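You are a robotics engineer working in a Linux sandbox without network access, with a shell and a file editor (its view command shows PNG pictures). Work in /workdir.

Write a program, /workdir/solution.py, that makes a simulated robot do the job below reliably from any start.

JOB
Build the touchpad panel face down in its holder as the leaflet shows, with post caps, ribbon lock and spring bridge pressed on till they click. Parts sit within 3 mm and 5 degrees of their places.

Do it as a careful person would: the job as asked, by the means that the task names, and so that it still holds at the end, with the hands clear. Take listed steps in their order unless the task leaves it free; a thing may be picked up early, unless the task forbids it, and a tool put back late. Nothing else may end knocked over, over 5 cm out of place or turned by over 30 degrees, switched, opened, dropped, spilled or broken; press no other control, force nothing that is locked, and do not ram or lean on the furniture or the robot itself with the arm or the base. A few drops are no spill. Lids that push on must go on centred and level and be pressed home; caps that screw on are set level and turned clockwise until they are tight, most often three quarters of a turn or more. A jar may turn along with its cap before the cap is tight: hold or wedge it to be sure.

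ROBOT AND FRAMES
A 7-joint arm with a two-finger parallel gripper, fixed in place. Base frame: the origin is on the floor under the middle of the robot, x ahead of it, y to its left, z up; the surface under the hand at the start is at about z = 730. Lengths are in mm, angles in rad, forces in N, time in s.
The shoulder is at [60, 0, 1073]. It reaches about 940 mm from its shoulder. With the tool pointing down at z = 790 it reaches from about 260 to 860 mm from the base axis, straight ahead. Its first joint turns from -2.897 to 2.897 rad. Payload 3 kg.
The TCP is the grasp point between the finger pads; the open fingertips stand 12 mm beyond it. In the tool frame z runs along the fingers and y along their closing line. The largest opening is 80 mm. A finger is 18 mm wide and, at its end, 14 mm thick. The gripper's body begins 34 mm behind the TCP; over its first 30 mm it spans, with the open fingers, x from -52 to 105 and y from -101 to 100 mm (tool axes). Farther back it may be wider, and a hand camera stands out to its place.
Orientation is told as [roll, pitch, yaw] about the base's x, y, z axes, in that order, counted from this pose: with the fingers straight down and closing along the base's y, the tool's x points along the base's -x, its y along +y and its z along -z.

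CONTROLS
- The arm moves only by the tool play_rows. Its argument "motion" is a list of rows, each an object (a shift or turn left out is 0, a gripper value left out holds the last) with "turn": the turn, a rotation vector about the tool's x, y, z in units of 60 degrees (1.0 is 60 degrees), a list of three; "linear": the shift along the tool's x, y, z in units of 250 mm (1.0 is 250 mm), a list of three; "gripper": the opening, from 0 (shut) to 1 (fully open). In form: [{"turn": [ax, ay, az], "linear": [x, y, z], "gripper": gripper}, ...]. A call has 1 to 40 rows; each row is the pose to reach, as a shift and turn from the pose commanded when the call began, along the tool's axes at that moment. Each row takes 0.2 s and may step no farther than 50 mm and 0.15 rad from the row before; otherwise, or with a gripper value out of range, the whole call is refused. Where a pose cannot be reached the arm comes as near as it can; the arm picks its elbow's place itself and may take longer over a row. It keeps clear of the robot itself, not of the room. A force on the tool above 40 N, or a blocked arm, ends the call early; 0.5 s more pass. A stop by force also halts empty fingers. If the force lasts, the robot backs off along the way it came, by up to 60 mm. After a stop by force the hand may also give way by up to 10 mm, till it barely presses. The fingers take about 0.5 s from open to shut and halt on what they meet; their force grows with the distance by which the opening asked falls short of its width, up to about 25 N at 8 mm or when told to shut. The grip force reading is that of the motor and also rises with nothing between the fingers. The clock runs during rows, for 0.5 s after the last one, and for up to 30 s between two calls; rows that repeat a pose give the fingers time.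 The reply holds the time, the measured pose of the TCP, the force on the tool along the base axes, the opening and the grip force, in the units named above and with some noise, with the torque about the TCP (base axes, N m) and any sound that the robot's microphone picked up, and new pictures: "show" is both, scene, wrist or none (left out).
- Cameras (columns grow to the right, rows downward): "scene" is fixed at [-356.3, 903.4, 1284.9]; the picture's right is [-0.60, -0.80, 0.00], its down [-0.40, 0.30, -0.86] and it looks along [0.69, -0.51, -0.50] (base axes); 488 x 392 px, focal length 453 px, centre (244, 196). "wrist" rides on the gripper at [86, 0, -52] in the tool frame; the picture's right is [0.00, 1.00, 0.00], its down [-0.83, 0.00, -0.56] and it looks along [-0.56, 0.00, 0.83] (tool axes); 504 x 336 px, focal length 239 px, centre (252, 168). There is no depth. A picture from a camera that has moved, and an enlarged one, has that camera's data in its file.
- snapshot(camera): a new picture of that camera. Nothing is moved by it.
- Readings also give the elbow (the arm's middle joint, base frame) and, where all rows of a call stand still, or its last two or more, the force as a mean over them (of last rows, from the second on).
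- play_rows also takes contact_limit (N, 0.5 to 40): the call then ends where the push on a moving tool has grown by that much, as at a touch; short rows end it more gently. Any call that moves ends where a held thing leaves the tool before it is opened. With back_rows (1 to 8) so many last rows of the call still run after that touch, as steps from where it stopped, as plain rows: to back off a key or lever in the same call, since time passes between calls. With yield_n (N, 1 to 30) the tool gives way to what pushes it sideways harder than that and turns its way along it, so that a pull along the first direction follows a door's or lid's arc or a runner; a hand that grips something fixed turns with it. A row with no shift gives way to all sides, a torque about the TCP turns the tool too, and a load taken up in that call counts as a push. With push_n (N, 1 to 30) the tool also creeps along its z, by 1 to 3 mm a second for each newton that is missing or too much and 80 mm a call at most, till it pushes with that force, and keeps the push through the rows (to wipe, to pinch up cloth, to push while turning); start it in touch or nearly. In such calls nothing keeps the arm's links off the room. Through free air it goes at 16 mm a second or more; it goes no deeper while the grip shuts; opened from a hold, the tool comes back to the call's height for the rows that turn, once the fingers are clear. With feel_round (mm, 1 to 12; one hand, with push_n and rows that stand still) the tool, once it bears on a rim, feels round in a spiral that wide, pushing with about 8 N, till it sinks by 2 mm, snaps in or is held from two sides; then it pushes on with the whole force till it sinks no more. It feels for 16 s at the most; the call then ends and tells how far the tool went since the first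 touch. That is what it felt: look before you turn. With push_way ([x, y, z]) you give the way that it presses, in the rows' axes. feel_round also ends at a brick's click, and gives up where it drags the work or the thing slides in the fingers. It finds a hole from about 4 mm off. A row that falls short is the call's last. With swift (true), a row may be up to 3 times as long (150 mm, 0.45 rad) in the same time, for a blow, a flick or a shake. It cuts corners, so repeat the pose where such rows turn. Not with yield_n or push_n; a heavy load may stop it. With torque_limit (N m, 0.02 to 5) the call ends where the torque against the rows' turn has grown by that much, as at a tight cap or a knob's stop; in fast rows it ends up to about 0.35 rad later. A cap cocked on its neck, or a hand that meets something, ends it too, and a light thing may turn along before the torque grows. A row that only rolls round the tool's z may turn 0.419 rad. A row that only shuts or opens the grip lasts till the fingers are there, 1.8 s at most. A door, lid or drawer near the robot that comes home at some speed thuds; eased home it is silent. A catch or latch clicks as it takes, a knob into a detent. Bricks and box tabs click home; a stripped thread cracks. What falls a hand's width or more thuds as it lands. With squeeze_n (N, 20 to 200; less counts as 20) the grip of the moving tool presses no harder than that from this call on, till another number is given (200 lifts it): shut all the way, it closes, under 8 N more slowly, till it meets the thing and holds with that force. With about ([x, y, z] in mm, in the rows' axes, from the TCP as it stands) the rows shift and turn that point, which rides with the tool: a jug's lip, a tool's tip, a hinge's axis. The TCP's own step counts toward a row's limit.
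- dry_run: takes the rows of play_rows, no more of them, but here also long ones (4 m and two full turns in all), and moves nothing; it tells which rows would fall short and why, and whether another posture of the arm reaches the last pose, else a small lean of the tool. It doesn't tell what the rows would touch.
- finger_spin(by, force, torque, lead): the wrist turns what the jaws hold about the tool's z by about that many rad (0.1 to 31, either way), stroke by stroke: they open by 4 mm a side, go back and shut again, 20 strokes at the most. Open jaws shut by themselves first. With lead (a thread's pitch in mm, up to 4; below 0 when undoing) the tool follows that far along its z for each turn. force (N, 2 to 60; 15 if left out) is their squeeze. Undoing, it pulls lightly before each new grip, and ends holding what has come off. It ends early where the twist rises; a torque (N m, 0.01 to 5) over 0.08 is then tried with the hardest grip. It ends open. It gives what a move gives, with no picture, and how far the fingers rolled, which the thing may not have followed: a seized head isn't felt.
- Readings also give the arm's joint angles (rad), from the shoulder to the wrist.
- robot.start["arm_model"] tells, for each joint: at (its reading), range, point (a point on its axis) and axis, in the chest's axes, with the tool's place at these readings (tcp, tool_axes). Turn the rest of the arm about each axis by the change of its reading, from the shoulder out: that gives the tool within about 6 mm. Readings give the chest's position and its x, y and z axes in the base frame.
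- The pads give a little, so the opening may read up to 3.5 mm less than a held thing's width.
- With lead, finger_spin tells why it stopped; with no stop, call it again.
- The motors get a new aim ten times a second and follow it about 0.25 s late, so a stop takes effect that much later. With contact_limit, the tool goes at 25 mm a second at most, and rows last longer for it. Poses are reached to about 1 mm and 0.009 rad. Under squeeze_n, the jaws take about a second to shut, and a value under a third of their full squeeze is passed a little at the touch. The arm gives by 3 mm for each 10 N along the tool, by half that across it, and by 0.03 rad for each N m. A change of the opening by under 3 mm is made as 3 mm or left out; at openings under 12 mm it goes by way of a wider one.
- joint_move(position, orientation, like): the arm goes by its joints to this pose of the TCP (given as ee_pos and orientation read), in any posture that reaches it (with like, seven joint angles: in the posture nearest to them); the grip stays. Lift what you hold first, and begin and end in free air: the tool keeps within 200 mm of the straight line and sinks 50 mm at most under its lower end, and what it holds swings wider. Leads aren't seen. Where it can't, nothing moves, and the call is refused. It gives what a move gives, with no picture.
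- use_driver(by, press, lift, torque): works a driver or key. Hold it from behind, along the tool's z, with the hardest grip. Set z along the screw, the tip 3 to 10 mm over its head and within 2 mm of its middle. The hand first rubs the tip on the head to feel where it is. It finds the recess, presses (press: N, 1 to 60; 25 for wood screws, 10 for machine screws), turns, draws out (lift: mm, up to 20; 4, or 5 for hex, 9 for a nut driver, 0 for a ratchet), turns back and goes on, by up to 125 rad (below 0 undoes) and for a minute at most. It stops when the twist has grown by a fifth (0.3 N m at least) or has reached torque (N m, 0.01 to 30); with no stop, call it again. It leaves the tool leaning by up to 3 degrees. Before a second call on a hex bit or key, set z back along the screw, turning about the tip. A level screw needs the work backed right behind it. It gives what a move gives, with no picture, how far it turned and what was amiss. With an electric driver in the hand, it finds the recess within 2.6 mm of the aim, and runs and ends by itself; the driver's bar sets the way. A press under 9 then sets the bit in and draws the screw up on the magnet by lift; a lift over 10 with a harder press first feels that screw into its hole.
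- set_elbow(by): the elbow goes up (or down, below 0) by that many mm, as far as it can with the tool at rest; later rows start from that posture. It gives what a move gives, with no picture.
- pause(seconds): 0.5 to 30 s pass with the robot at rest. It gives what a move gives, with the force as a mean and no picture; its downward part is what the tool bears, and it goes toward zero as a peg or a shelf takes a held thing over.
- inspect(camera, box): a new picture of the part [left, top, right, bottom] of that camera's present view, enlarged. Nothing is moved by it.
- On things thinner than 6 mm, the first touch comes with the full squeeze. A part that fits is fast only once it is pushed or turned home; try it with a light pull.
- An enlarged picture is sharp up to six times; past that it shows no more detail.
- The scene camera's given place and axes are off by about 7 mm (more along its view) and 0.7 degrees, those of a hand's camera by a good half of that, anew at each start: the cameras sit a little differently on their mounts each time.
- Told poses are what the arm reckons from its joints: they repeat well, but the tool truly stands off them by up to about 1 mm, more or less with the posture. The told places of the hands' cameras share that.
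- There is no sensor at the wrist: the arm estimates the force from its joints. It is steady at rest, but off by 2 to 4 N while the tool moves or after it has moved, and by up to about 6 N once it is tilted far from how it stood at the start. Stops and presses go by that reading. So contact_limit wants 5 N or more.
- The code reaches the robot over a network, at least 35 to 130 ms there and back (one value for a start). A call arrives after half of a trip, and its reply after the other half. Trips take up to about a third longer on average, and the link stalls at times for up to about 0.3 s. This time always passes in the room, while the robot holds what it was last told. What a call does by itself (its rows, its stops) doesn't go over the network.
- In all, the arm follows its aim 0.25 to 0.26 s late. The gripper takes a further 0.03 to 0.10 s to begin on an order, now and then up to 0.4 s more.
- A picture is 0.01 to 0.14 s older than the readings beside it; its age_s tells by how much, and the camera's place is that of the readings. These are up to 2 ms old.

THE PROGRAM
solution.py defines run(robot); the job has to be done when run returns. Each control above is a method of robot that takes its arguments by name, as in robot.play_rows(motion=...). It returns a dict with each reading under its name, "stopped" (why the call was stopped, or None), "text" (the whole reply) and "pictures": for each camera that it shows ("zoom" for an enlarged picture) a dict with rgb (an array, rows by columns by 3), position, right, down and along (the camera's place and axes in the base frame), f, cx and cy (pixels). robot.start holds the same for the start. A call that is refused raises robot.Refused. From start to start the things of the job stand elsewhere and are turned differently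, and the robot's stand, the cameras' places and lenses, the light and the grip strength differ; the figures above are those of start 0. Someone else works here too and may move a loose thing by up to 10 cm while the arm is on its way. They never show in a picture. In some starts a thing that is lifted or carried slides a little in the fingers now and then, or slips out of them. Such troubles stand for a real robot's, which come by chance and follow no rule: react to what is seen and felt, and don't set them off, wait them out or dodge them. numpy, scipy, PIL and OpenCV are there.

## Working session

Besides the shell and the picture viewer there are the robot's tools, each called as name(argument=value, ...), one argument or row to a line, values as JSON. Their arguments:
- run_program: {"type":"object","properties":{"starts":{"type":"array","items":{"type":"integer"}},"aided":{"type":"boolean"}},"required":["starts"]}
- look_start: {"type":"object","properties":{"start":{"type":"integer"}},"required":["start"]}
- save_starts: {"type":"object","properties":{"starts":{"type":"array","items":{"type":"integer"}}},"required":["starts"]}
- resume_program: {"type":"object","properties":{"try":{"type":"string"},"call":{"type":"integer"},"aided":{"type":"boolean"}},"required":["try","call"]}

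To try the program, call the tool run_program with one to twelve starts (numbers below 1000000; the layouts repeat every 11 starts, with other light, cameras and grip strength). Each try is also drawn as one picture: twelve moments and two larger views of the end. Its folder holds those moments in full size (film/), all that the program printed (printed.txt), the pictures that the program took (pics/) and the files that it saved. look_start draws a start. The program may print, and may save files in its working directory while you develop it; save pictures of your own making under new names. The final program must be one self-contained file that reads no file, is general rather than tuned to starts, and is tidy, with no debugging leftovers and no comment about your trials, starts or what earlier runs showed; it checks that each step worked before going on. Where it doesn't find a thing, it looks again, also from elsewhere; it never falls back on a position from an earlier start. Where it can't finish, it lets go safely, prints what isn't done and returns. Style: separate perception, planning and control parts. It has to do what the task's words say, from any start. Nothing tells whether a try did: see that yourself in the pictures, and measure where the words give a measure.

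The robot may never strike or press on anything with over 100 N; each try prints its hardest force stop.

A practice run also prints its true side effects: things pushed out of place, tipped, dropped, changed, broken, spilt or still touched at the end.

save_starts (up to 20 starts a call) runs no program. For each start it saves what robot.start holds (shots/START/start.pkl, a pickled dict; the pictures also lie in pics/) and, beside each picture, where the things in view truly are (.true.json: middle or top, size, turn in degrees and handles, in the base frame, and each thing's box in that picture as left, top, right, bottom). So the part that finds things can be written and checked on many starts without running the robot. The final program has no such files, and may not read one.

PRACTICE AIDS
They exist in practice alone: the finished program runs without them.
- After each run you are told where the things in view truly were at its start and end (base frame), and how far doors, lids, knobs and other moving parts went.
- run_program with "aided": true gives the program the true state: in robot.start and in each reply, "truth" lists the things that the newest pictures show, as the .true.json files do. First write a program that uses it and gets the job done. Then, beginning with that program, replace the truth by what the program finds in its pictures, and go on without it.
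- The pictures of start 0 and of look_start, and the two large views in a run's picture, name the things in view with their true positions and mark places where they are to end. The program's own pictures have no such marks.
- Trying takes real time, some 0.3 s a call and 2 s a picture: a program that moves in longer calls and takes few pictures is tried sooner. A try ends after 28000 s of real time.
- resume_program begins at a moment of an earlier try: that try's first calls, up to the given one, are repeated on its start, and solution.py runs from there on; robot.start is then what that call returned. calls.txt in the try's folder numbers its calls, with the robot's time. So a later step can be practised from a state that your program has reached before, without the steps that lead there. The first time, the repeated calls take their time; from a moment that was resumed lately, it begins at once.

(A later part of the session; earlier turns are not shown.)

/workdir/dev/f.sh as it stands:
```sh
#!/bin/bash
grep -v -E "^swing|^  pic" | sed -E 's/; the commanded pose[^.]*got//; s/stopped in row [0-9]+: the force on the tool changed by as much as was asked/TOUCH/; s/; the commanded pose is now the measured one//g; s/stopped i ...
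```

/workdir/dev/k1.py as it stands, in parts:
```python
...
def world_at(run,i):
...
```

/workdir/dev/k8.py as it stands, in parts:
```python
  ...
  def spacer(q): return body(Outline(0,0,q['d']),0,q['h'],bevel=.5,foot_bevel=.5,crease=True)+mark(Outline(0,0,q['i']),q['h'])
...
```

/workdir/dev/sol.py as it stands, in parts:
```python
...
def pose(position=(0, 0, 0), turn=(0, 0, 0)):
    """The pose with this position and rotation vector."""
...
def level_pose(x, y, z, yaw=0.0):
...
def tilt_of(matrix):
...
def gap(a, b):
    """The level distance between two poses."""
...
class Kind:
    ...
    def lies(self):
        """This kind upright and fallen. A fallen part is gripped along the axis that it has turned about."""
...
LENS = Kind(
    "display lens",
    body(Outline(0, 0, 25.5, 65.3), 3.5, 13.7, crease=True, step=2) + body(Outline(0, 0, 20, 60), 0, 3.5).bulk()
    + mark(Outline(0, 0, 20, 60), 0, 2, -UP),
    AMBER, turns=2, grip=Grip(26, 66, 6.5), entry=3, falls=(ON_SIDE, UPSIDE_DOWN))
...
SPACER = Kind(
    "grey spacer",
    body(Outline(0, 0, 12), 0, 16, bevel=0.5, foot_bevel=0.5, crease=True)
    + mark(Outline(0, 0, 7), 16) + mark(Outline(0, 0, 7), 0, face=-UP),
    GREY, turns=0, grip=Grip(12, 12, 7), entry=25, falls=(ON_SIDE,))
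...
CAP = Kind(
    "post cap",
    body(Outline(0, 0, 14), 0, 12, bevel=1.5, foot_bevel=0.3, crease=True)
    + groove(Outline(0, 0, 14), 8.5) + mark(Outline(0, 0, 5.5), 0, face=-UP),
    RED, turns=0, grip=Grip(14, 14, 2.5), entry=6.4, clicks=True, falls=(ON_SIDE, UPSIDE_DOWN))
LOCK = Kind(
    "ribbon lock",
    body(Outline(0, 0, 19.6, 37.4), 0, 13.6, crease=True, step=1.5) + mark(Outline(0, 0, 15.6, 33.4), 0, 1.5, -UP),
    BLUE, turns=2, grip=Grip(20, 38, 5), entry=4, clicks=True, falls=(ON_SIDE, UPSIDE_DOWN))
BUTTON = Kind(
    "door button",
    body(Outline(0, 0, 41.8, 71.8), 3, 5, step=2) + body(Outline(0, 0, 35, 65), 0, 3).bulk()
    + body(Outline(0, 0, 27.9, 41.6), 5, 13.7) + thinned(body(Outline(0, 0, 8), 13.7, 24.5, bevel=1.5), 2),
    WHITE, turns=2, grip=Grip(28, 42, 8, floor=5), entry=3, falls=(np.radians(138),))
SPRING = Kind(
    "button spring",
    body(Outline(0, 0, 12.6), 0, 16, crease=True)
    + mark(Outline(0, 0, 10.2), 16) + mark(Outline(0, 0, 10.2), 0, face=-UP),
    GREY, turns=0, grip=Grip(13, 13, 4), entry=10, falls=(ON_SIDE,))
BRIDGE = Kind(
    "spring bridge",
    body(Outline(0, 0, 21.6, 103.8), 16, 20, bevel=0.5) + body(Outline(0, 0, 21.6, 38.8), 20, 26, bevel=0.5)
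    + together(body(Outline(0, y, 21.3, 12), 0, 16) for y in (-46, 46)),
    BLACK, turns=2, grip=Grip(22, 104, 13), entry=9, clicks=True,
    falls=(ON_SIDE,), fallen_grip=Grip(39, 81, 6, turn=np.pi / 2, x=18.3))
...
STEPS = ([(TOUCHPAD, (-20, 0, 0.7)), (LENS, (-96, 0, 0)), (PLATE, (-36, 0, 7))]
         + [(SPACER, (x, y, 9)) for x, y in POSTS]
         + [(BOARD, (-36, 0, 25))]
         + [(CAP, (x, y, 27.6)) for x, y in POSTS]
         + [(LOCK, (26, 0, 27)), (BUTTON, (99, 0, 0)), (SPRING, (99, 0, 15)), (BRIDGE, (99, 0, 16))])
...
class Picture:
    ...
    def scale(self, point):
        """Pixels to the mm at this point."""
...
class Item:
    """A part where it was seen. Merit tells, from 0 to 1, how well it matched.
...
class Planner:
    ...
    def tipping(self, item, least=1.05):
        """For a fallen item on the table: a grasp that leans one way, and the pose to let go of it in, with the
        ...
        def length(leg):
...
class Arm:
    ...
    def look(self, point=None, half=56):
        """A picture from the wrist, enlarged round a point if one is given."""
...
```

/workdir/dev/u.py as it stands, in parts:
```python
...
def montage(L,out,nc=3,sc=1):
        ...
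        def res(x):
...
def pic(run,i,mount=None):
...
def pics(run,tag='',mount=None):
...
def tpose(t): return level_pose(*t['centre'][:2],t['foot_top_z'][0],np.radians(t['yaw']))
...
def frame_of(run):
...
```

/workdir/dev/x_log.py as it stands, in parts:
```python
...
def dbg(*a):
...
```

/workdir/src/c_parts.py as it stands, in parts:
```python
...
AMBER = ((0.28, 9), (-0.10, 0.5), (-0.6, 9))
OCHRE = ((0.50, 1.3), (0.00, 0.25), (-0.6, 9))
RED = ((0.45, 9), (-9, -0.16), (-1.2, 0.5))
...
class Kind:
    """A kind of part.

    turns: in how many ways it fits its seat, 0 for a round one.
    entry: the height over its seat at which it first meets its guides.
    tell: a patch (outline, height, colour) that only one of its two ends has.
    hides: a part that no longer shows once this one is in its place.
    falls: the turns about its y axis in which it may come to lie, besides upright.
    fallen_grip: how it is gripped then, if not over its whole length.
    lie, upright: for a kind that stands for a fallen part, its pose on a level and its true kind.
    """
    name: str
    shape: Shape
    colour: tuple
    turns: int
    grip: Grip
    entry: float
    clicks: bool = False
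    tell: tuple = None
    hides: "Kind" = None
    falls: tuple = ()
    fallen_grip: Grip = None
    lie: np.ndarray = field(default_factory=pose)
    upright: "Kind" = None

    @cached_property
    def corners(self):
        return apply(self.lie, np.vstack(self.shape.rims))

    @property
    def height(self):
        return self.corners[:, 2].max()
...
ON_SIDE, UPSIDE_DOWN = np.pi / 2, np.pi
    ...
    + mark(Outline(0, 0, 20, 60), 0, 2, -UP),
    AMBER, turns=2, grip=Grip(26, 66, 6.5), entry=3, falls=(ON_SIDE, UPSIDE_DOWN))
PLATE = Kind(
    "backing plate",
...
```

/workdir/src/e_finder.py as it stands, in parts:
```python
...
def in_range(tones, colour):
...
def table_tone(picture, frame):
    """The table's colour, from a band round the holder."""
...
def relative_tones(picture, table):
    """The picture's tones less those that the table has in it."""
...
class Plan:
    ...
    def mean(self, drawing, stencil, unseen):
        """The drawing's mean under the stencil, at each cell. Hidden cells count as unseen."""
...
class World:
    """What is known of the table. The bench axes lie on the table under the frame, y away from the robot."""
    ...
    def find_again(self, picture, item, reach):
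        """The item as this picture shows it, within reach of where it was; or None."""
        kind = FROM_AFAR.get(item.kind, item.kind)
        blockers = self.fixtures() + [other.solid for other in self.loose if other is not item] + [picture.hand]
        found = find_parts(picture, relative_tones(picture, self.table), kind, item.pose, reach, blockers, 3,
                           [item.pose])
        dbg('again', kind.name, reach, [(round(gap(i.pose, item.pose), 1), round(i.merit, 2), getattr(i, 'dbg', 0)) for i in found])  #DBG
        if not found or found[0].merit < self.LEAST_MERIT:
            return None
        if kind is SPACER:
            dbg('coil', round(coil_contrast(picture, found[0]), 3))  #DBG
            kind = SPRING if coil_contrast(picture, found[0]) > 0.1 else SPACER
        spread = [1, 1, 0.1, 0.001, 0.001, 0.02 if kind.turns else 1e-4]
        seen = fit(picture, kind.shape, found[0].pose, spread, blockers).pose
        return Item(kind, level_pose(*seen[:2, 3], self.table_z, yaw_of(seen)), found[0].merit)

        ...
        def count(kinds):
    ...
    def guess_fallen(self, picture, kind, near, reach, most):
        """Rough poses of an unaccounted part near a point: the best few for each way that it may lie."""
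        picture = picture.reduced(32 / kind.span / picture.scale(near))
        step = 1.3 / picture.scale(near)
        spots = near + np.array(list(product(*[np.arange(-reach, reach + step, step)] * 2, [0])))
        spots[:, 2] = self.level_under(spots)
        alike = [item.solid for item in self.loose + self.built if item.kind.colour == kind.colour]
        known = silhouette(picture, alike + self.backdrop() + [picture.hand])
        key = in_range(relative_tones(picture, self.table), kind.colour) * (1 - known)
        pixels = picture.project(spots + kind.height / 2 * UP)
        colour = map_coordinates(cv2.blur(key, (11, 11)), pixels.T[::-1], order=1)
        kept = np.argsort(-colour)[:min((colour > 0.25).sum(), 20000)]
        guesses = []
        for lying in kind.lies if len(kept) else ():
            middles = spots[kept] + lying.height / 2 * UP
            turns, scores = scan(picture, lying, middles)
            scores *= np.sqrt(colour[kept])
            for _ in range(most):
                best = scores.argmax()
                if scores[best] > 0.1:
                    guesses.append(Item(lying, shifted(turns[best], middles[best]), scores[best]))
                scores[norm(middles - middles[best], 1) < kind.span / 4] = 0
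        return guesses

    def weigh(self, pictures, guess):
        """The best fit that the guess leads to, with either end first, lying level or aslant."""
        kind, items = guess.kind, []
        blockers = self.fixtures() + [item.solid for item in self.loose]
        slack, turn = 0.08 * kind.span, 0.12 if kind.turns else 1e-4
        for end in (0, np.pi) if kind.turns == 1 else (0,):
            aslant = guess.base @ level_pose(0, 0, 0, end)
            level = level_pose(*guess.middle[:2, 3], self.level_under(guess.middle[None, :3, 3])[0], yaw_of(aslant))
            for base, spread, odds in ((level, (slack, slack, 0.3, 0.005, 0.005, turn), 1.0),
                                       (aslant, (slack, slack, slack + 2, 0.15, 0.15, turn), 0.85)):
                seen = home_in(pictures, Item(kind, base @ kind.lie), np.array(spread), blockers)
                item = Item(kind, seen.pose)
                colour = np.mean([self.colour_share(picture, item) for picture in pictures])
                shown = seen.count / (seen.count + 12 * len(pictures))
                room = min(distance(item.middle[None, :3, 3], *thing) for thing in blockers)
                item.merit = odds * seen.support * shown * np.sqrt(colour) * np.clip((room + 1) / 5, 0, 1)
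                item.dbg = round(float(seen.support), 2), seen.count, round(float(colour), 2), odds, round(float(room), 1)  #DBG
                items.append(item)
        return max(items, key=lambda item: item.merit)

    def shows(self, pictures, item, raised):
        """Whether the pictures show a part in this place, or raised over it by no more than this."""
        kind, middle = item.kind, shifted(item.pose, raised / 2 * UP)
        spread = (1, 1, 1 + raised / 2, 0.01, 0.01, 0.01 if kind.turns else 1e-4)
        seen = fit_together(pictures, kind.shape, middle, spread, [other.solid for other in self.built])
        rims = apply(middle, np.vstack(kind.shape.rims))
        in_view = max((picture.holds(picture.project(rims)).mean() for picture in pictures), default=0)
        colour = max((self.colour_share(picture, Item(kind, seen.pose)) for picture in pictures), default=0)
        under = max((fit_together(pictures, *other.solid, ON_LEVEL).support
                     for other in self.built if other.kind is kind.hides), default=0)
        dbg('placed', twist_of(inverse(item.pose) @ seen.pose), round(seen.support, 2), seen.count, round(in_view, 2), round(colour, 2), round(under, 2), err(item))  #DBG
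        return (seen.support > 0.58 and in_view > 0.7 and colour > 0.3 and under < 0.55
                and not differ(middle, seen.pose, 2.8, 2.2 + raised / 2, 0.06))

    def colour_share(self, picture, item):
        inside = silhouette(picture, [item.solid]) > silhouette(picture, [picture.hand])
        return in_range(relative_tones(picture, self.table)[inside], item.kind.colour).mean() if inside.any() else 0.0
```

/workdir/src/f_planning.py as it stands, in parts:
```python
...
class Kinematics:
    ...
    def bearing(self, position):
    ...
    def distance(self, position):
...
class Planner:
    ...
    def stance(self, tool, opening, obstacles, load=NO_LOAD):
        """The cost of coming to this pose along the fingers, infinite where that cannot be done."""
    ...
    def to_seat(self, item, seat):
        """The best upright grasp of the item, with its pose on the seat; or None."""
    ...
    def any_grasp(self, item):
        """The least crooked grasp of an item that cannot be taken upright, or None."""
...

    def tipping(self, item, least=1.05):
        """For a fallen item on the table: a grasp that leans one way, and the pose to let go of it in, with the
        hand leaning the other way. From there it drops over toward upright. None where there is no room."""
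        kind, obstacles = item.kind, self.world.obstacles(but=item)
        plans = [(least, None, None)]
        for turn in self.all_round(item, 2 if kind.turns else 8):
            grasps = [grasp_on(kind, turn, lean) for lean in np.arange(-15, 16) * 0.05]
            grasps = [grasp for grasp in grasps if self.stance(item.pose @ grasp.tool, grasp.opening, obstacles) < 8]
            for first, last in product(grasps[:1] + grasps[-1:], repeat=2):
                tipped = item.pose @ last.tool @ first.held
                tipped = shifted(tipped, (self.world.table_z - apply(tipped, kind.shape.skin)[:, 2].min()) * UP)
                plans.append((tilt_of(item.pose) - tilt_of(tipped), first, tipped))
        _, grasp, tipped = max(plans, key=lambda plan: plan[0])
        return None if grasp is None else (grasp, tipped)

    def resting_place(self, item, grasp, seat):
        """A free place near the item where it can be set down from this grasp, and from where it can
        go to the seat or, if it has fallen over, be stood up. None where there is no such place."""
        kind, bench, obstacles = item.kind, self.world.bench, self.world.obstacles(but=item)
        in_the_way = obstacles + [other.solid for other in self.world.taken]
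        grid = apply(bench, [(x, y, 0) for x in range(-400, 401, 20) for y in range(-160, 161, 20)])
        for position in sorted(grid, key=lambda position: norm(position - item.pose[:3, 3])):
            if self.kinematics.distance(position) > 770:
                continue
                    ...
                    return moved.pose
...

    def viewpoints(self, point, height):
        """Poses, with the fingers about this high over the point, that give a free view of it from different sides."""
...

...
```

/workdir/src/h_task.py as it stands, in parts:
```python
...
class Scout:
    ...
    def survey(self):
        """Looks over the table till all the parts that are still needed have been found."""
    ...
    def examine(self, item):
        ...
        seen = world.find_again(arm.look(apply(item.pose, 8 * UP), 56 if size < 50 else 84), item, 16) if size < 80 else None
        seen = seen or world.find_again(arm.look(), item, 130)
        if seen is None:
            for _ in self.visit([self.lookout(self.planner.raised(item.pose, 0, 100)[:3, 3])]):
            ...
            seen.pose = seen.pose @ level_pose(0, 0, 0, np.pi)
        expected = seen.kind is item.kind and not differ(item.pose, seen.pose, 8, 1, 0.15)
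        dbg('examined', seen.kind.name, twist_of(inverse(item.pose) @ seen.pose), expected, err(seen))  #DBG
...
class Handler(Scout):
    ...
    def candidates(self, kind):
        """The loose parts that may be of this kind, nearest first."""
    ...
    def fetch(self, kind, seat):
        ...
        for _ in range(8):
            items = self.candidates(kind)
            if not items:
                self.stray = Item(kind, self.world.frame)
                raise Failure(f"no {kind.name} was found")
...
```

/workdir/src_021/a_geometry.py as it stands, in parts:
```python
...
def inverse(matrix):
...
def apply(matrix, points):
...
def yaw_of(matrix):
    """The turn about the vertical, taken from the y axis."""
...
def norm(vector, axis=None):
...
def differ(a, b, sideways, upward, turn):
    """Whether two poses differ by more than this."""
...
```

```bash
cd /workdir; for s in 85 87 88; do echo "--$s"; grep -m1 -B7 "no room" runs/027_start$s/log.txt | dev/f.sh 170; done; echo "--81"; awk '/INJECT grey/{p=1} p' runs/027_start81/log.txt | dev/f.sh 200 | head -50; ls runs/027_start82 runs/027_start89
```

```text
--85
combed [[167.0, -33.0, -2.0], 1.65, 0.64, [53.0, 47.0, 14.0], 1.57, 0.34, [150.0, -74.0, 8.0], 0.0, 0.32, [107.0, -52.0, 12.0], 0.0, 0.3]
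identified [168. -33.  -0.] 1.57 0.66 0.79, 173, 0.91, 1.0, 16.9 T-0.0 0.8 0.1 yaw 90 tilt 90
recover [0.0, 0.0, 0.0, 0.0, 0.0, 0.0, 12.0], 1.8 False
FAIL there is no room to set down the grey spacer
--87
combed [[31.0, -39.0, 14.0], 1.57, 0.64, [55.0, 44.0, 16.0], 0.0, 0.39]
identified [ 30. -39.  14.] 1.57 0.76 0.89, 184, 0.95, 1.0, 6.1 T0.1 -0.4 1.2 yaw -90 tilt 90
recover [4.45, -0.1, -3.0, 0.0, 0.25, 3.0, 12.0], 8.6 False
FAIL there is no room to set down the grey spacer
--88
combed [[-193.0, -46.0, 0.0], 1.57, 0.6, [-138.0, -73.0, 5.0], 0.26, 0.4]
identified [-194.  -47.   -0.] 1.57 0.63 0.73, 173, 0.96, 1.0, 43.0 T-0.1 0.0 0.2 yaw 90 tilt 90
recover [0.0, 0.0, 0.0, 0.0, 0.0, 0.0, 12.0], 1.1 False
FAIL there is no room to set down the grey spacer
--81
INJECT grey spacer 0.48 92
DROPPED grey spacer None [-147.963   50.517   66.25 ]
FAIL the grey spacer slipped out of the fingers
combed [[-199.0, 64.0, 2.0], 0.0, 0.59]
identified [-199.   65.    2.] 0.0 0.7 0.82, 224, 0.89, 1.0, 48.1 T-0.1 -0.1 -0.4 yaw 0 tilt 0
recover [-0.78, 0.0, 0.0, 0.0, 0.0, 0.0, 12.0], 0.8 False
fetch grey spacer  [-199.   65.    0.]
again grey spacer 16 [0.1, 0.74, [0.78, 0.9 , 1.  , 1.  , 1.  , 4.41], 0.1, 0.73, [0.77, 0.9 , 1.  , 1.  , 1.  , 4.41]]
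coil 0.029
examined grey spacer [-0.1 0.0 0.0|0.000 0.000 0.000] True T-0.1 -0.1 -0.5 yaw 0 tilt 0
soft 11.1 [ 0.3  0.3 -0.4] 
take 326.8 [0.0 0.2 0.3|0.001 -0.000 -0.000] 10.8 29.0 None
held [0.5 -0.1 -0.0|-0.000 -0.000 0.000] 0.9 61 T-0.4 -0.2 -0.5 yaw 0 tilt 0
held [0.3 -0.1 0.1|0.000 -0.001 0.000] 0.93 61 T-0.6 0.1 0.4 yaw 0 tilt 0
local frame [0.3 -0.5 -0.0|-0.000 -0.000 0.000] 0.92 39
hover 335.1 [-0.6 0.1 27.9|-0.004 -0.000 0.002] F [-0.3, 0.3, 2.1] 10.8  
lower 338.5 [0.2 0.7 -0.7|-0.001 0.000 0.002] F [-0.8, -1.4, 6.8] 10.8  
placed [-0.4 0.0 -0.1|0.001 0.000 -0.000] 0.73 112 1.0 0.99 0 T-0.1 0.9 -0.4 yaw 0 tilt 0
STEP grey spacer 49, -43, 9 343.1
fetch grey spacer  [ 76. 121.   0.]
again grey spacer 16 [3.0, 0.76, [0.81, 0.92, 0.98, 1.  , 1.  , 4.44], 3.1, 0.75, [0.8 , 0.92, 0.98, 1.  , 1.  , 4.44]]
coil 0.025
examined grey spacer [-2.9 -1.0 0.0|0.000 0.000 0.000] True T0.0 -0.2 -0.5 yaw 0 tilt 0
soft 11.6 [ 0.2  0.7 -0.4] 
take 352.1 [-0.2 0.5 -0.7|0.000 0.002 -0.000] 11.6 18.3 None
held [0.4 -0.1 -0.2|0.001 0.007 -0.000] 0.91 68 T-0.4 -0.2 -0.1 yaw 0 tilt 0
held [0.3 -0.2 -0.1|-0.003 0.007 -0.000] 0.91 68 T-0.1 -0.4 -0.5 yaw 0 tilt 1
local frame [-0.0 -0.7 -0.1|-0.001 0.000 0.001] 0.62 117
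hover 361.8 [-0.6 0.2 28.1|0.004 0.000 0.000] F [-0.1, 0.5, 0.8] 11.6  
lower 365.2 [0.4 -0.2 -0.7|0.004 -0.002 0.000] F [-1.0, 0.9, 5.2] 10.8  
placed [-0.2 0.4 0.1|0.002 0.001 0.000] 0.7 112 1.0 0.81 0 T0.2 -0.3 -0.4 yaw 0 tilt 0
STEP grey spacer 49, 43, 9 369.8
fetch grey spacer  [183.  11.   0.]
again grey spacer 16 [1.7, 0.8, [0.84, 0.9 , 1.  , 1.  , 1.  , 4.41], 1.7, 0.79, [0.83, 0.9 , 1.  , 1.  , 1.  , 4.41]]
coil 0.271
examined button spring [-0.0 2.3 0.0|0.000 0.000 -0.000] False T1.2 -0.8 -0.5 yaw 0 tilt 0
FAIL no grey spacer was found
combed [[-129.0, -70.0, 6.0], 1.57, 0.55, [-39.0, -70.0, 6.0], 1.57, 0.49, [-22.0, -70.0, 6.0], 1.57, 0.47, [143.0, 55.0, 8.0], 1.41, 0.45, [-107.0, -51.0, 24.0], 1.48, 0.42, [-126.0, -51.0, 13.0], 1.
identified [-138.  -73.    6.] 1.57 0.26 0.36, 157, 0.7, 1.0, 6.0 T34.1 9.8 10.5 yaw 157 tilt 0
identified [-50. -72.   4.] 1.81 0.3 0.48, 188, 0.7, 0.85, 4.0 T-29.5 71.0 12.5 yaw -50 tilt 0
identified [-33. -72.   7.] 1.72 0.21 0.32, 193, 0.74, 0.85, 7.0 T78.4 -38.2 9.5 yaw 67 tilt 0
combed [[19.0, -69.0, 6.0], 1.57, 0.52, [132.0, -72.0, 8.0], 0.0, 0.51, [40.0, 45.0, 16.0], 0.0, 0.47, [-143.0, 55.0, 8.0], 1.72, 0.43, [33.0, -51.0, 14.0], 1.57, 0.39, [107.0, -26.0, 6.0], 1.57, 0.38
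identified [ 10. -72.  11.] 1.17 0.48 0.72, 160, 0.82, 0.85, 8.9 T48.3 -7.5 5.7 yaw -113 tilt 0
identified [146. -76.   6.] 1.57 0.28 0.39, 172, 0.69, 1.0, 5.9 T-45.9 90.6 10.6 yaw -24 tilt 0
identified [40. 45. 16.] 0.0 0.16 0.23, 167, 0.67, 1.0, 6.7 T-56.2 -69.8 0.3 yaw 0 tilt 0
combed [[-32.0, 68.0, 11.0], 1.61, 0.62, [-21.0, 68.0, 10.0], 1.54, 0.58, [-4.0, 11.0, 16.0], 0.0, 0.25]
identified [-30.  60.  10.] 1.25 0.22 0.61, 72, 0.79, 0.85, 2.2 T-76.8 52.1 6.9 yaw 17 tilt 0
identified [-23.  60.  12.] 1.57 0.12 0.25, 153, 0.71, 1.0, 2.3 T-82.1 57.3 4.5 yaw -170 tilt 0
identified [-5. 17. 14.] 1.57 0.26 0.34, 122, 0.84, 1.0, 6.1 T-4.6 -81.6 2.2 yaw 112 tilt 0
combed [[110.0, 14.0, 9.0], 0.76, 0.57, [142.0, 15.0, 11.0], 1.73, 0.55, [49.0, -259.0, -0.0], 1.57, 0.53, [-123.0, -64.0, 14.0], 0.0, 0.35, [87.0, 14.0, 9.0], 0.77, 0.34, [108.0, -28.0, 6.0], 1.57, 0
runs/027_start82:
d
log.txt
pics
printed.txt
solution.py

runs/027_start89:
d
log.txt
pics
printed.txt
solution.py
```

```bash
cd /workdir && awk '/INJECT/{p=1} p' runs/027_start86/log.txt | grep -v "^combed\|^stock" | dev/f.sh 170 | head -60
```

```text
INJECT display lens 0.59 128
DROPPED display lens None [-182.865  -44.391   65.126]
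FAIL the display lens slipped out of the fingers
identified [-227.  -59.    2.] 0.27 0.57 0.95, 269, 0.58, 0.85, 7.0 T-0.3 0.3 4.9 yaw 1 tilt 160
recover [3.14, -0.1, -24.0, -0.18, 0.0, 0.0, 12.0], 4.7 False
soft 19.0 [-0.4 -0.4  2.1] 
take 164.1 [0.3 -0.1 0.2|0.001 0.004 0.005] 18.8 33.9 None
FAIL the display lens could not be gripped
identified [-275.  -66.    1.] 3.08 0.42 0.5, 238, 0.86, 1.0, 5.4 T41.5 -41.3 6.0 yaw 51 tilt 163
identified [-339. -121.   -2.] 3.13 0.43 0.58, 284, 0.88, 1.0, 3.3 T125.2 -48.0 8.2 yaw -42 tilt 163
identified [-216.  -66.    6.] 2.86 0.49 0.84, 294, 0.57, 0.85, 4.7 T-0.4 0.4 0.9 yaw -1 tilt 163
identified [-103.   43.   16.] 1.57 0.39 0.49, 198, 0.81, 1.0, 12.8 T-157.3 2.8 -9.8 yaw -129 tilt 163
identified [-131.   10.   15.] 1.57 0.42 0.63, 197, 0.71, 1.0, 3.5 T-114.4 6.6 -8.9 yaw 141 tilt 163
identified [-216.  -66.    5.] 2.86 0.45 0.82, 290, 0.57, 0.85, 3.7 T0.1 -0.1 2.0 yaw -0 tilt 163
identified [-258.  -54.   -1.] 1.33 0.36 0.62, 195, 0.66, 0.85, 3.7 T20.6 -38.3 7.2 yaw 48 tilt 163
identified [-120.  -27.    8.] 0.01 0.5 0.6, 224, 0.86, 1.0, 4.2 T-96.1 39.9 -1.2 yaw -39 tilt 163
identified [ -1. -65.  27.] 1.48 0.44 0.7, 282, 0.65, 0.85, 15.9 T-153.4 150.8 -20.5 yaw 50 tilt 163
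identified [-216.  -66.    6.] 2.85 0.49 0.83, 297, 0.57, 0.85, 4.9 T-0.3 0.6 0.8 yaw -1 tilt 163
identified [-275.  -66.    1.] 3.08 0.4 0.48, 238, 0.83, 1.0, 5.4 T41.5 -41.5 6.0 yaw 51 tilt 163
identified [-340. -120.   -2.] 3.13 0.4 0.55, 320, 0.89, 1.0, 3.2 T125.7 -48.5 8.2 yaw -42 tilt 163
identified [ 464. -272.   -3.] 1.24 0.38 0.52, 296, 0.87, 0.85, 60.0 T-336.8 626.2 9.2 yaw -140 tilt 163
identified [112. -59.  18.] 1.58 0.35 0.51, 273, 0.56, 1.0, 5.9 T-237.2 226.8 -11.7 yaw 51 tilt 163
identified [134. -23.  26.] 1.95 0.35 0.62, 285, 0.51, 0.85, 13.2 T-278.6 216.8 -19.2 yaw 141 tilt 163
identified [15. 52. 17.] 1.57 0.4 0.57, 187, 0.63, 1.0, 5.0 T-247.8 79.6 -9.9 yaw -129 tilt 163
identified [-18.  54.  16.] 1.57 0.37 0.54, 210, 0.58, 1.0, 4.1 T-225.6 55.0 -9.8 yaw -129 tilt 163
identified [-105.   44.   10.] 3.14 0.44 0.53, 238, 0.84, 1.0, 6.5 T-156.3 0.3 -3.4 yaw 51 tilt 163
identified [-325.  125.    1.] 3.14 0.43 0.53, 257, 0.78, 1.0, 5.3 T-57.7 -212.6 6.1 yaw -45 tilt 163
identified [-312.  141.   11.] 1.31 0.34 0.52, 290, 0.71, 0.85, 15.7 T-78.6 -214.7 -4.2 yaw -45 tilt 163
identified [123.  51.   8.] 1.93 0.33 0.59, 203, 0.56, 0.85, 4.0 T-323.6 156.4 -1.6 yaw 48 tilt 163
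identified [550. 150.  11.] 2.03 0.38 0.48, 148, 0.99, 0.85, 60.0 T-695.0 388.0 -4.3 yaw -33 tilt 163
recover [3.14, -0.1, 24.0, 0.18, 0.0, 0.0, 12.0], 4.1 False
soft 1.0 [0.4 0.4 2.1] 
take 825.9 [-0.2 -0.2 -0.1|0.001 -0.000 0.003] 1.0 0.8 None
FAIL the display lens could not be gripped
identified [-116.   15.   15.] 1.19 0.4 0.55, 242, 0.86, 0.85, 11.1 T-128.3 13.6 -8.1 yaw 141 tilt 163
identified [-120.   -4.    8.] 0.01 0.5 0.59, 243, 0.85, 1.0, 4.4 T-111.8 24.3 -1.4 yaw -39 tilt 163
identified [-75. -59.  18.] 1.58 0.43 0.58, 265, 0.64, 1.0, 4.9 T-105.2 94.1 -10.9 yaw 51 tilt 163
identified [-98.  53.  17.] 2.05 0.43 0.71, 191, 0.64, 0.85, 5.0 T-167.3 -0.9 -10.1 yaw -128 tilt 163
identified [-216.  -66.    6.] 2.85 0.49 0.82, 294, 0.57, 0.85, 4.7 T-0.2 0.3 0.9 yaw -1 tilt 163
identified [-244.  -71.   -0.] 2.97 0.35 0.56, 169, 0.71, 0.85, 4.5 T23.1 -16.4 6.9 yaw 45 tilt 163
identified [-120.   -2.    8.] 0.0 0.51 0.61, 247, 0.86, 1.0, 4.6 T-113.6 22.9 -1.6 yaw -39 tilt 163
identified [ 10. -51.  11.] 1.21 0.47 0.69, 191, 0.81, 0.85, 4.1 T-170.9 149.4 -4.1 yaw 51 tilt 163
identified [-339. -121.   -2.] 3.13 0.41 0.56, 320, 0.88, 1.0, 3.2 T125.5 -48.2 8.2 yaw -42 tilt 163
identified [-276.  -51.  -11.] 1.79 0.47 0.74, 141, 0.75, 0.85, 4.9 T31.7 -53.1 17.5 yaw -132 tilt 163
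identified [ 456. -269.   -5.] 2.79 0.35 0.46, 342, 0.88, 0.85, 60.0 T-332.7 618.4 11.8 yaw 40 tilt 163
identified [ 95. -59.  18.] 1.59 0.43 0.58, 265, 0.66, 1.0, 5.4 T-226.0 214.9 -11.4 yaw 51 tilt 163
identified [134. -13.  25.] 1.95 0.34 0.61, 286, 0.51, 0.85, 12.9 T-285.4 209.9 -18.9 yaw 141 tilt 163
identified [50. 52. 15.] 2.03 0.43 0.62, 200, 0.8, 0.85, 4.3 T-271.8 104.7 -7.9 yaw -135 tilt 163
identified [16. 50. 16.] 1.57 0.42 0.55, 245, 0.7, 1.0, 6.8 T-246.4 82.2 -9.3 yaw 51 tilt 163
identified [-325.  121.    1.] 3.14 0.41 0.52, 230, 0.75, 1.0, 5.7 T-54.7 -209.5 5.8 yaw -45 tilt 163
identified [-312.  142.   11.] 1.31 0.35 0.53, 289, 0.71, 0.85, 15.4 T-78.6 -214.9 -4.0 yaw -45 tilt 163
identified [109.  43.   8.] 0.36 0.39 0.58, 170, 0.82, 0.85, 4.0 T-307.5 152.0 -0.9 yaw 59 tilt 163
identified [554.  34.   4.] 2.0 0.39 0.51, 148, 0.96, 0.85, 60.0 T-615.9 472.8 2.3 yaw -30 tilt 163
recover [3.14, 0.0, 24.0, 0.18, 0.0, 0.0, 12.0], 3.5 False
soft 0.2 [ 1.2 -0.4  1.8] 
take 1365.3 [-0.5 0.7 0.2|-0.006 0.001 -0.003] 0.2 0.6 None
FAIL the display lens could not be gripped
placed [2.4 1.2 3.0|0.001 0.000 0.000] 0.55 148 1.0 0.53 0 T-131.9 38.1 -0.2 yaw -39 tilt 163
placed [0.0 -0.0 0.0|0.000 0.000 0.000] 0.28 296 1.0 0.51 0 T-131.9 38.1 -0.2 yaw -39 tilt 163
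identified [-120.   21.   11.] 3.13 0.41 0.48, 273, 0.88, 1.0, 7.4 T-129.5 6.3 -4.3 yaw -40 tilt 163
```

```bash
cd /workdir && for s in 82 89 90; do echo "--$s"; cat runs/027_start$s/printed.txt | head -12; grep -c . runs/027_start$s/log.txt; grep -E "^(swing|take)" runs/027_start$s/log.txt | tail -1; tail -4 runs/027_start$s/log.txt | cut -c1-160; done; ls -la --time-style=full-iso runs/027_*/log.txt | awk '{print $7,$9}'; grep FORCESTOP runs/027*/log.txt | cut -c1-260
```

```text
--82
Trouble: the grey spacer slipped out of the fingers.
Trouble: the grey spacer slipped out of the fingers.
Trouble: the post cap slipped out of the fingers.
Trouble: there is no room to set down the post cap.
433
swing 717.6 None 
  pic 163 comb
combed []
recover ([3.14, 0.0, 0.0, 0.0, 0.0, 0.0, 12.0], 0.5) False
FAIL there is no room to set down the post cap
--89
Trouble: the touchpad slipped out of the fingers.
Trouble: the grey spacer slipped out of the fingers.
Trouble: the grey spacer slipped out of the fingers.
Trouble: the grey spacer slipped out of the fingers.
Trouble: the post cap slipped out of the fingers.
Trouble: there is no room to set down the post cap.
376
swing 611.9 None 
  pic 106 close
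identified [ -50. -122.    0.] 1.57 0.61 (0.73, 166, 0.91, 1.0, 47.0) T(0.2 0.7 0.6 yaw -89 tilt 90)
recover ([0.0, 0.0, 3.0, 0.0, 0.0, 0.0, 12.0], 1.8) False
FAIL there is no room to set down the post cap
--90
Trouble: the display lens slipped out of the fingers.
Trouble: the backing plate slipped out of the fingers.
Trouble: the grey spacer slipped out of the fingers.
Trouble: the circuit board slipped out of the fingers.
Trouble: the circuit board could not be gripped.
Trouble: the post cap slipped out of the fingers.
Trouble: there is no room to set down the post cap.
363
swing 656.1 None 
  pic 85 close
identified [-114. -164.    1.] 1.57 0.68 (0.82, 154, 0.92, 1.0, 60.0) T(-0.5 -0.3 0.1 yaw -90 tilt 90)
recover ([0.0, 0.0, 0.0, 0.0, 0.0, 0.0, 12.0], 0.8) False
FAIL there is no room to set down the post cap
04:43:13.512208830 runs/027_start80/log.txt
06:23:31.882621340 runs/027_start81/log.txt
05:28:30.422519262 runs/027_start82/log.txt
04:55:01.506457149 runs/027_start83/log.txt
05:34:46.546530892 runs/027_start84/log.txt
06:31:59.099959720 runs/027_start85/log.txt
06:56:51.646588121 runs/027_start86/log.txt
06:35:45.483199031 runs/027_start87/log.txt
06:33:05.975790645 runs/027_start88/log.txt
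05:40:15.338541058 runs/027_start89/log.txt
05:37:17.070535546 runs/027_start90/log.txt
runs/027_start81/log.txt:FORCESTOP 1711.2 stops so far: 1, the hardest at 40 N ['install', 'recover', 'take', 'shut', 'play'] stopped in row 1: the force on the tool passed its limit at 40 N (the readings a [-0.8 -0.8  1.7]
runs/027_start89/log.txt:FORCESTOP 472.6 stops so far: 1, the hardest at 40 N ['install', 'fetch', 'take', 'shut', 'play'] stopped in row 1: the force on the tool passed its limit at 40 N (the readings a [ 0.2 -0.8  0.6]
```

```bash
cd /workdir && grep -E "^(STEP|fetch|examined|FAIL|stock grey)" runs/027_start81/log.txt | dev/f.sh 150 | sed -n 12,40p; grep -E "^(combed|identified)" runs/027_start81/log.txt | grep -E "\(?\[-1[23][0-9]\.0?,? +-1[3-5][0-9]" | cut -c1-250 | head -5
```

```text
examined display lens [0.1 0.5 0.0|0.000 0.000 -0.000] True T1.2 0.1 -0.3 yaw -0 tilt 0
STEP backing plate -36, 0, 7 203.6
fetch backing plate [3.14, 0.4, 0.0, 0.0, 0.0, 0.0, 12.0], 1.7 [-392.  104.    0.]
examined backing plate [0.4 -1.0 0.0|0.000 0.000 -0.002] True T-0.3 -1.0 -0.5 yaw 0 tilt 0
fetch backing plate  [-340.   20.    0.]
examined backing plate [0.3 -0.5 0.0|0.000 0.000 0.001] True T0.1 -0.2 -0.5 yaw -0 tilt 0
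STEP grey spacer -121, -43, 9 255.4
fetch grey spacer  [ -65. -111.    0.]
examined button spring [3.0 76.0 0.0|0.000 0.000 -0.000] False T334.6 -110.1 -0.5 yaw 0 tilt 0
fetch grey spacer  [ -10. -137.    0.]
examined grey spacer [-1.0 -0.2 0.0|0.000 0.000 -0.000] True T0.5 0.3 -0.5 yaw 0 tilt 0
STEP grey spacer -121, 43, 9 281.6
fetch grey spacer  [-241.   79.    0.]
examined grey spacer [-1.0 -0.5 0.0|0.000 0.000 0.000] True T0.1 0.2 -0.5 yaw 0 tilt 0
FAIL the grey spacer slipped out of the fingers
fetch grey spacer  [-199.   65.    0.]
examined grey spacer [-0.1 0.0 0.0|0.000 0.000 0.000] True T-0.1 -0.1 -0.5 yaw 0 tilt 0
STEP grey spacer 49, -43, 9 343.1
fetch grey spacer  [ 76. 121.   0.]
examined grey spacer [-2.9 -1.0 0.0|0.000 0.000 0.000] True T0.0 -0.2 -0.5 yaw 0 tilt 0
STEP grey spacer 49, 43, 9 369.8
fetch grey spacer  [183.  11.   0.]
examined button spring [-0.0 2.3 0.0|0.000 0.000 -0.000] False T1.2 -0.8 -0.5 yaw 0 tilt 0
FAIL no grey spacer was found
FAIL the grey spacer could not be gripped
FAIL no grey spacer was found
FAIL the grey spacer could not be gripped
FAIL the grey spacer could not be gripped
FAIL no grey spacer was found
```

```bash
cd /workdir/dev; cat > q7.py <<'E'
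from k1 import *
W,pl,p=world_at('027_start88',20)
W.built=[Item(k,W.frame@pose(s)) for k,s in STEPS[:4]]
for kind in (SPACER.lies[1],CAP.lies[1],CAP.lies[2],LOCK.lies[1],LENS.lies[1],LENS.lies[2],BRIDGE.lies[1],BUTTON.lies[1]):
  print(kind.name,round(tilt_of(kind.lie),2),kind.grip)
  for r in (380,450,550,650):
    out=[]
    for yaw in (0,.5,1,1.57,3.14):
        az=0.3; it=Item(kind,level_pose(60+r*np.cos(az),r*np.sin(az),W.table_z,az+yaw)@kind.lie)
        t=time.time(); res=pl.tipping(it,0.1); t=time.time()-t
        out.append(None if res is None else round(float(tilt_of(it.pose)-tilt_of(res[1])),2))
    print('  ',r,out,round(t,2))
E
python3 q7.py
```

```text
grey spacer 1.57 Grip(width=np.float64(12.0), length=np.float64(16.0), tips=2.5, turn=1.5707963267948966, x=0.0, floor=0.0)
   380 [1.05, 1.15, 1.15, 1.15, 1.05] 0.48
   450 [1.15, 1.15, 1.15, 1.15, 1.15] 0.46
   550 [1.15, 1.15, 1.15, 1.15, 1.15] 0.48
   650 [1.05, 0.95, 1.15, 1.15, 1.05] 0.47
post cap 1.57 Grip(width=np.float64(14.0), length=np.float64(12.000000000000004), tips=2.5, turn=1.5707963267948966, x=0.0, floor=0.0)
   380 [1.05, 1.15, 1.15, 1.15, 1.05] 0.42
   450 [1.15, 1.15, 1.15, 1.15, 1.15] 0.46
   550 [1.15, 1.15, 1.15, 1.15, 1.15] 0.46
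   650 [1.05, 0.95, 1.15, 1.15, 1.05] 0.42
post cap 3.14 Grip(width=np.float64(14.0), length=np.float64(14.000000000000002), tips=2.5, turn=1.5707963267948966, x=0.0, floor=0.0)
   380 [1.15, 1.15, 1.15, 1.15, 1.15] 1.98
   450 [1.15, 1.15, 1.15, 1.15, 1.15] 1.87
   550 [1.15, 1.15, 1.15, 1.15, 1.15] 1.96
   650 [1.15, 1.15, 1.15, 1.15, 1.15] 1.73
ribbon lock 1.57 Grip(width=np.float64(37.4), length=np.float64(13.600000000000003), tips=np.float64(3.8000000000000025), turn=1.5707963267948966, x=0.0, floor=0.0)
   380 [1.05, 1.15, 1.15, 1.15, 1.05] 0.44
   450 [1.15, 1.15, 1.15, 1.15, 1.15] 0.45
   550 [1.15, 1.15, 1.15, 1.15, 1.15] 0.47
   650 [1.05, 0.95, 1.15, 1.15, 1.05] 0.48
display lens 1.57 Grip(width=np.float64(65.3), length=np.float64(13.700000000000005), tips=np.float64(6.750000000000002), turn=1.5707963267948966, x=0.0, floor=0.0)
   380 [1.05, 1.2, 1.2, 1.2, 1.05] 0.45
   450 [1.15, 1.2, 1.2, 1.2, 1.15] 0.47
   550 [1.2, 1.2, 1.2, 1.2, 1.2] 0.52
   650 [1.1, 1.0, 1.2, 1.2, 1.1] 0.46
display lens 3.14 Grip(width=np.float64(65.3), length=np.float64(25.5), tips=2.5, turn=1.5707963267948966, x=0.0, floor=0.0)
   380 [1.05, 1.15, 1.15, 1.15, 1.05] 0.38
   450 [1.15, 1.15, 1.15, 1.15, 1.15] 0.44
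   550 [1.15, 1.15, 1.15, 1.15, 1.15] 0.47
   650 [1.05, 0.95, 1.15, 1.15, 1.05] 0.49
spring bridge 1.57 Grip(width=39, length=81, tips=6, turn=1.5707963267948966, x=18.3, floor=0.0)
   380 [1.1, 1.2, 1.2, 1.2, 0.95] 0.42
   450 [1.15, 1.2, 1.2, 1.2, 1.1] 0.53
   550 [1.2, 1.2, 1.2, 1.2, 1.2] 0.48
   650 [1.15, 0.95, 1.2, 1.2, 1.1] 0.49
door button 2.41 Grip(width=np.float64(71.8), length=np.float64(33.05829465592697), tips=np.float64(10.319482923049776), turn=1.5707963267948966, x=0.0, floor=0.0)
   380 [1.05, 1.2, 1.2, 1.2, 1.05] 0.46
   450 [1.15, 1.2, 1.2, 1.2, 1.15] 0.49
   550 [1.2, 1.2, 1.2, 1.2, 1.2] 0.55
   650 [1.1, 1.0, 1.2, 1.2, 1.1] 0.53
```

```bash
cd /workdir && grep -n "def differ" -A6 src/a_geometry.py && python3 - <<'E'
def sub(p,a,b,n=1):
    s=open(p).read(); assert s.count(a)>=1,(p,a); open(p,'w').write(s.replace(a,b))
p='src/f_planning.py'; s=open(p).read(); a=s.index('    def resting_place'); b=s.index('    def viewpoints')
s=s[:a]+'''    def free_places(self, item, grasp):
        """The item as it could be set down on the table from this grasp, nearest first."""
        kind, bench, obstacles = item.kind, self.world.bench, self.world.obstacles(but=item)
        in_the_way = obstacles + [other.solid for other in self.world.taken]
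        grid = apply(bench, [(x, y, 0) for x in range(-400, 401, 20) for y in range(-160, 161, 20)])
        for position in sorted(grid, key=lambda position: norm(position - item.pose[:3, 3])):
            if self.kinematics.distance(position) > 770:
                continue
            swing = self.kinematics.bearing(position) - self.kinematics.bearing(item.pose[:3, 3])
            for turn in (0, -0.6, 0.6, -1.2, 1.2) if kind.turns else (0,):
                moved = Item(kind, level_pose(*position, yaw_of(item.base) + swing + turn) @ kind.lie, was=item)
                skin = apply(moved.pose, kind.shape.skin)
                if (apply(inverse(bench), skin)[:, 1].min() > self.world.seen_low[1] + 20
                        and all(distance(skin, *thing) > (45 if kind.upright else 12) for thing in in_the_way)
                        and self.stance(moved.pose @ inverse(grasp.held), grasp.opening, obstacles) < 4.5):
                    yield moved

    def resting_place(self, item, grasp, seat):
        """A free place from where the item can go to the seat or, if it has fallen over, be stood up; or None."""
        refused, apart = [], 45 if item.kind.span < 60 else 5
        untried = (moved for moved in self.free_places(item, grasp)
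                   if all(differ(other.base, moved.base, apart, 1, 0.3) for other in refused))
        for moved in islice(untried, 80):
            if self.tipping(moved, 1.12) if item.kind.upright else self.to_seat(moved, seat):
                return moved.pose
            refused.append(moved)
        return None

'''+s[b:]; open(p,'w').write(s)
sub(p,"def tipping(self, item, least=1.05):","def tipping(self, item, least=1.02):")
e='src/e_finder.py'
sub(e,'''        if kind is SPACER:
            dbg(''','''        if kind is SPACER and picture.scale(found[0].pose[:3, 3]) > 3:
            dbg(''')
sub(e,'''        """The item as this picture shows it, within reach of where it was; or None."""''','''        """The item as this picture shows it, within reach of where it was; or None.
        Only an enlarged picture tells the spring from a spacer."""''')
h='src/h_task.py'
sub(h,'''        expected = seen.kind is item.kind and not differ(''','''        expected = close and seen.kind is item.kind and not differ(''')
sub(h,'''        seen = seen or world.find_again(arm.look(), item, 130)
''','''        close = seen is not None or item.kind not in (SPACER, SPRING)
        seen = seen or world.find_again(arm.look(), item, 130)
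''')
sub(h,'''            items = self.candidates(kind)
            if not items:
''','''            if not self.candidates(kind):
                self.survey()
            items = self.candidates(kind)
            if not items:
''')
E
cd dev; cat >> q7.py <<'E'
  it=Item(kind,W.bench@level_pose(-194,-47,0,.3)@kind.lie); t=time.time(); g=pl.any_grasp(it); r=pl.resting_place(it,g,W.frame)
  print('   rest',None if r is None else apply(inverse(W.bench),r[:3,3]).round(),round(time.time()-t,1))
E
sed -i 's/for r in (380,450,550,650)/for r in ()/' q7.py; python3 q7.py | grep rest
```

```text
96:def differ(a, b, sideways, upward, turn):
97-    """Whether two poses differ by more than this."""
98-    twist = twist_of(inverse(a) @ b)
99-    return norm(twist[:2]) > sideways or abs(twist[2]) > upward or norm(twist[3:]) > turn
100-
   rest [-220.  -48.    6.] 2.3
   rest [-220.  -46.    7.] 2.2
   rest [-220.  -40.   12.] 2.4
   rest [-220.  -47.   10.] 2.2
   rest [-244.  -46.   13.] 1.7
   rest [-240.  -40.   14.] 1.2
   rest [-233.  -57.   11.] 1.9
   rest [-242.  -42.   21.] 1.7
```

```bash
cd /workdir && python3 - <<'E'
def sub(p,a,b,n=1):
    s=open(p).read(); assert s.count(a)>=1,(p,a); open(p,'w').write(s.replace(a,b))
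e='src/e_finder.py'
sub(e,"if kind is SPACER and picture.scale(found[0].pose[:3, 3]) > 3:","if kind is SPACER and gap(found[0].pose, item.pose) < 20:")
sub(e,"Only an enlarged picture tells the spring from a spacer.","The spring is told from a spacer only at the place that the camera was aimed at.")
h='src/h_task.py'
sub(h,"expected = close and seen.kind","expected = seen.kind")
sub(h,'''        close = seen is not None or item.kind not in (SPACER, SPRING)
''','')
E
cd dev; grep -n -B3 "^identified \[-227\|^identified \[-120.  -27\|^identified \[-216.  -66.    6.\] 2.86" ../runs/027_start86/log.txt | grep pic | head -5; cat > q4.py <<'E'
from u import *
run='027_start86'; L=open(f'/workdir/runs/{run}/log.txt').read().split('\n'); V=[]; F=frame_of(run)
o=pic(run,pics(run,'cal')[0].i-1); tb=table_tone(o,F)
for key in ('identified [-227','identified [-120.  -27','identified [-216.  -66.    6.] 2.86'):
    k=[i for i,l in enumerate(L) if l.startswith(key)][0]
    for l in [l for l in L[:k] if l.startswith('  pic')][-2:]:
        p=pic(run,int(l.split()[1])); V.append(p.rgb[:,:,::-1]); 
        t=relative_tones(p,tb); print(key,t[168,252],t[150,230],t[190,270])
montage(V,'a.png',2,.8)
E
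python3 q4.py
```

```text
69-  pic 18 close
71-  pic 19 close
93-  pic 26 close
95-  pic 27 close
129-  pic 41 close
identified [-227 [ 1.34   0.127 -0.144] [ 2.053  0.411 -0.796] [ 0.597  0.006 -0.124]
identified [-227 [ 1.428  0.161 -0.181] [ 1.66   0.306 -0.873] [ 1.206  0.089 -0.087]
identified [-120.  -27 [ 0.319 -0.034  0.436] [ 0.386 -0.01  -0.843] [ 0.375 -0.019 -0.323]
identified [-120.  -27 [ 0.321 -0.034  0.47 ] [ 0.262 -0.043 -0.729] [ 0.321 -0.035  0.612]
identified [-216.  -66.    6.] 2.86 [ 1.743  0.291 -0.687] [ 1.551  0.223 -0.762] [ 1.258  0.098 -0.154]
identified [-216.  -66.    6.] 2.86 [ 1.35   0.127 -0.259] [ 1.203  0.151 -0.909] [ 1.445  0.169 -0.186]
```

View /workdir/view/a.png

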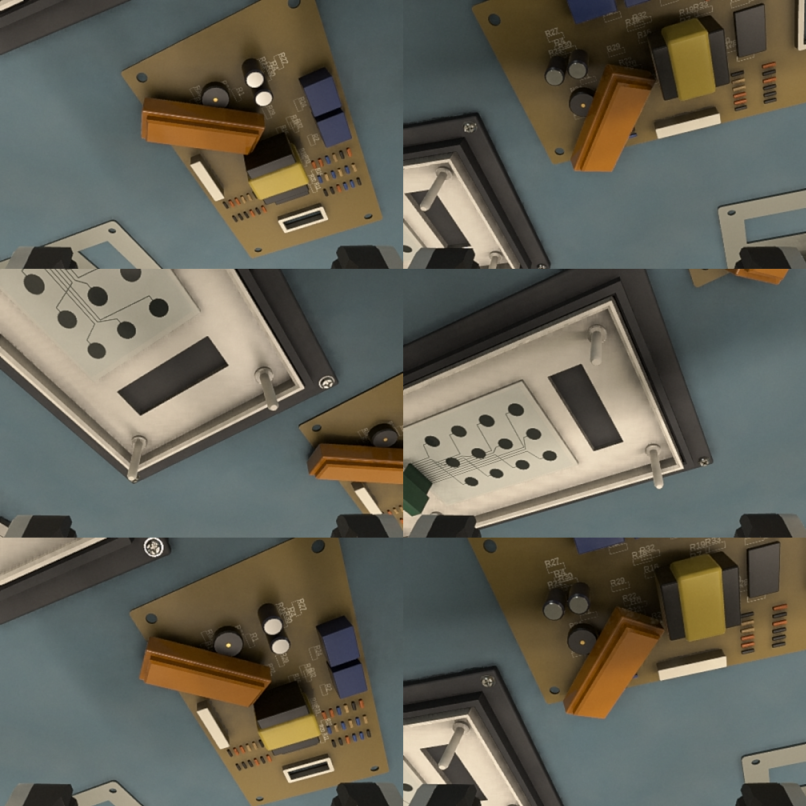

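```bash
cd /workdir && python3 - <<'E'
def sub(p,a,b,n=1):
    s=open(p).read(); assert s.count(a)>=1,(p,a); open(p,'w').write(s.replace(a,b))
c='src/c_parts.py'
sub(c,"OCHRE = (","ORANGE = ((0.60, 9), (-0.10, 0.7), (-9, 9))\nOCHRE = (")
sub(c,'''    fallen_grip: how it is gripped then, if not over its whole length.
''','''    fallen_grip: how it is gripped then, if not over its whole length.
    vivid: its colour without glare, where the usual one is too wide to pick it out among other things.
''')
sub(c,'''    fallen_grip: Grip = None
''','''    fallen_grip: Grip = None
    vivid: tuple = None
''')
sub(c,"entry=3, falls=(ON_SIDE, UPSIDE_DOWN))\nPLATE","entry=3, falls=(ON_SIDE, UPSIDE_DOWN), vivid=ORANGE)\nPLATE")
e='src/e_finder.py'
sub(e,"key = in_range(relative_tones(picture, self.table), kind.colour) * (1 - known)","key = in_range(relative_tones(picture, self.table), kind.vivid or kind.colour) * (1 - known)")
sub(e,"np.mean([self.colour_share(picture, item) for picture in pictures])","np.mean([self.colour_share(picture, item, kind.vivid or kind.colour) for picture in pictures])")
sub(e,"max((self.colour_share(picture, Item(kind, seen.pose)) for picture in pictures), default=0)","max((self.colour_share(picture, Item(kind, seen.pose), kind.colour) for picture in pictures), default=0)")
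sub(e,"def colour_share(self, picture, item):","def colour_share(self, picture, item, colour):")
sub(e,"[inside], item.kind.colour).mean()","[inside], colour).mean()")
E
cd dev; cat > q8.py <<'E'
from u import *
for d in sorted(glob.glob('/workdir/runs/026_*')+glob.glob('/workdir/runs/027_*')):
    run=d.split('/')[-1]; F=frame_of(run); o=pic(run,pics(run,'cal')[0].i-1); W=World(F,table_tone(o,F)); out=[]
    for p in pics(run,'display lens table')[:2]:
        t=[t for t in p.d['truth'] if t['name']=='display lens']
        if t: out.append([round(float(W.colour_share(p,Item(LENS,tpose(t[0])),c)),2) for c in (AMBER,ORANGE)])
    print(run,out)
E
python3 q8.py
```

```text
026_start69 [[0.81, 0.9]]
026_start70 [[0.95, 0.96]]
026_start71 [[0.87, 0.95]]
026_start72 [[0.89, 0.92]]
026_start73 [[0.97, 0.97]]
026_start74 [[0.92, 0.69]]
026_start75 [[0.88, 0.95]]
026_start76 [[0.93, 0.96]]
026_start77 [[0.89, 0.97]]
026_start78 [[0.91, 0.97]]
026_start79 [[0.89, 0.84]]
027_start80 [[0.92, 0.94]]
027_start81 [[0.94, 0.96], [0.82, 0.95]]
027_start82 [[0.96, 0.96]]
027_start83 [[0.94, 0.96], [0.93, 0.95]]
027_start84 [[0.93, 0.95]]
027_start85 [[0.85, 0.6]]
027_start86 [[0.85, 0.97]]
027_start87 [[0.91, 0.96], [0.76, 0.82]]
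027_start88 [[0.93, 0.97], [0.98, 0.97]]
027_start89 [[0.86, 0.73]]
027_start90 [[0.93, 0.9], [0.74, 0.81]]
```

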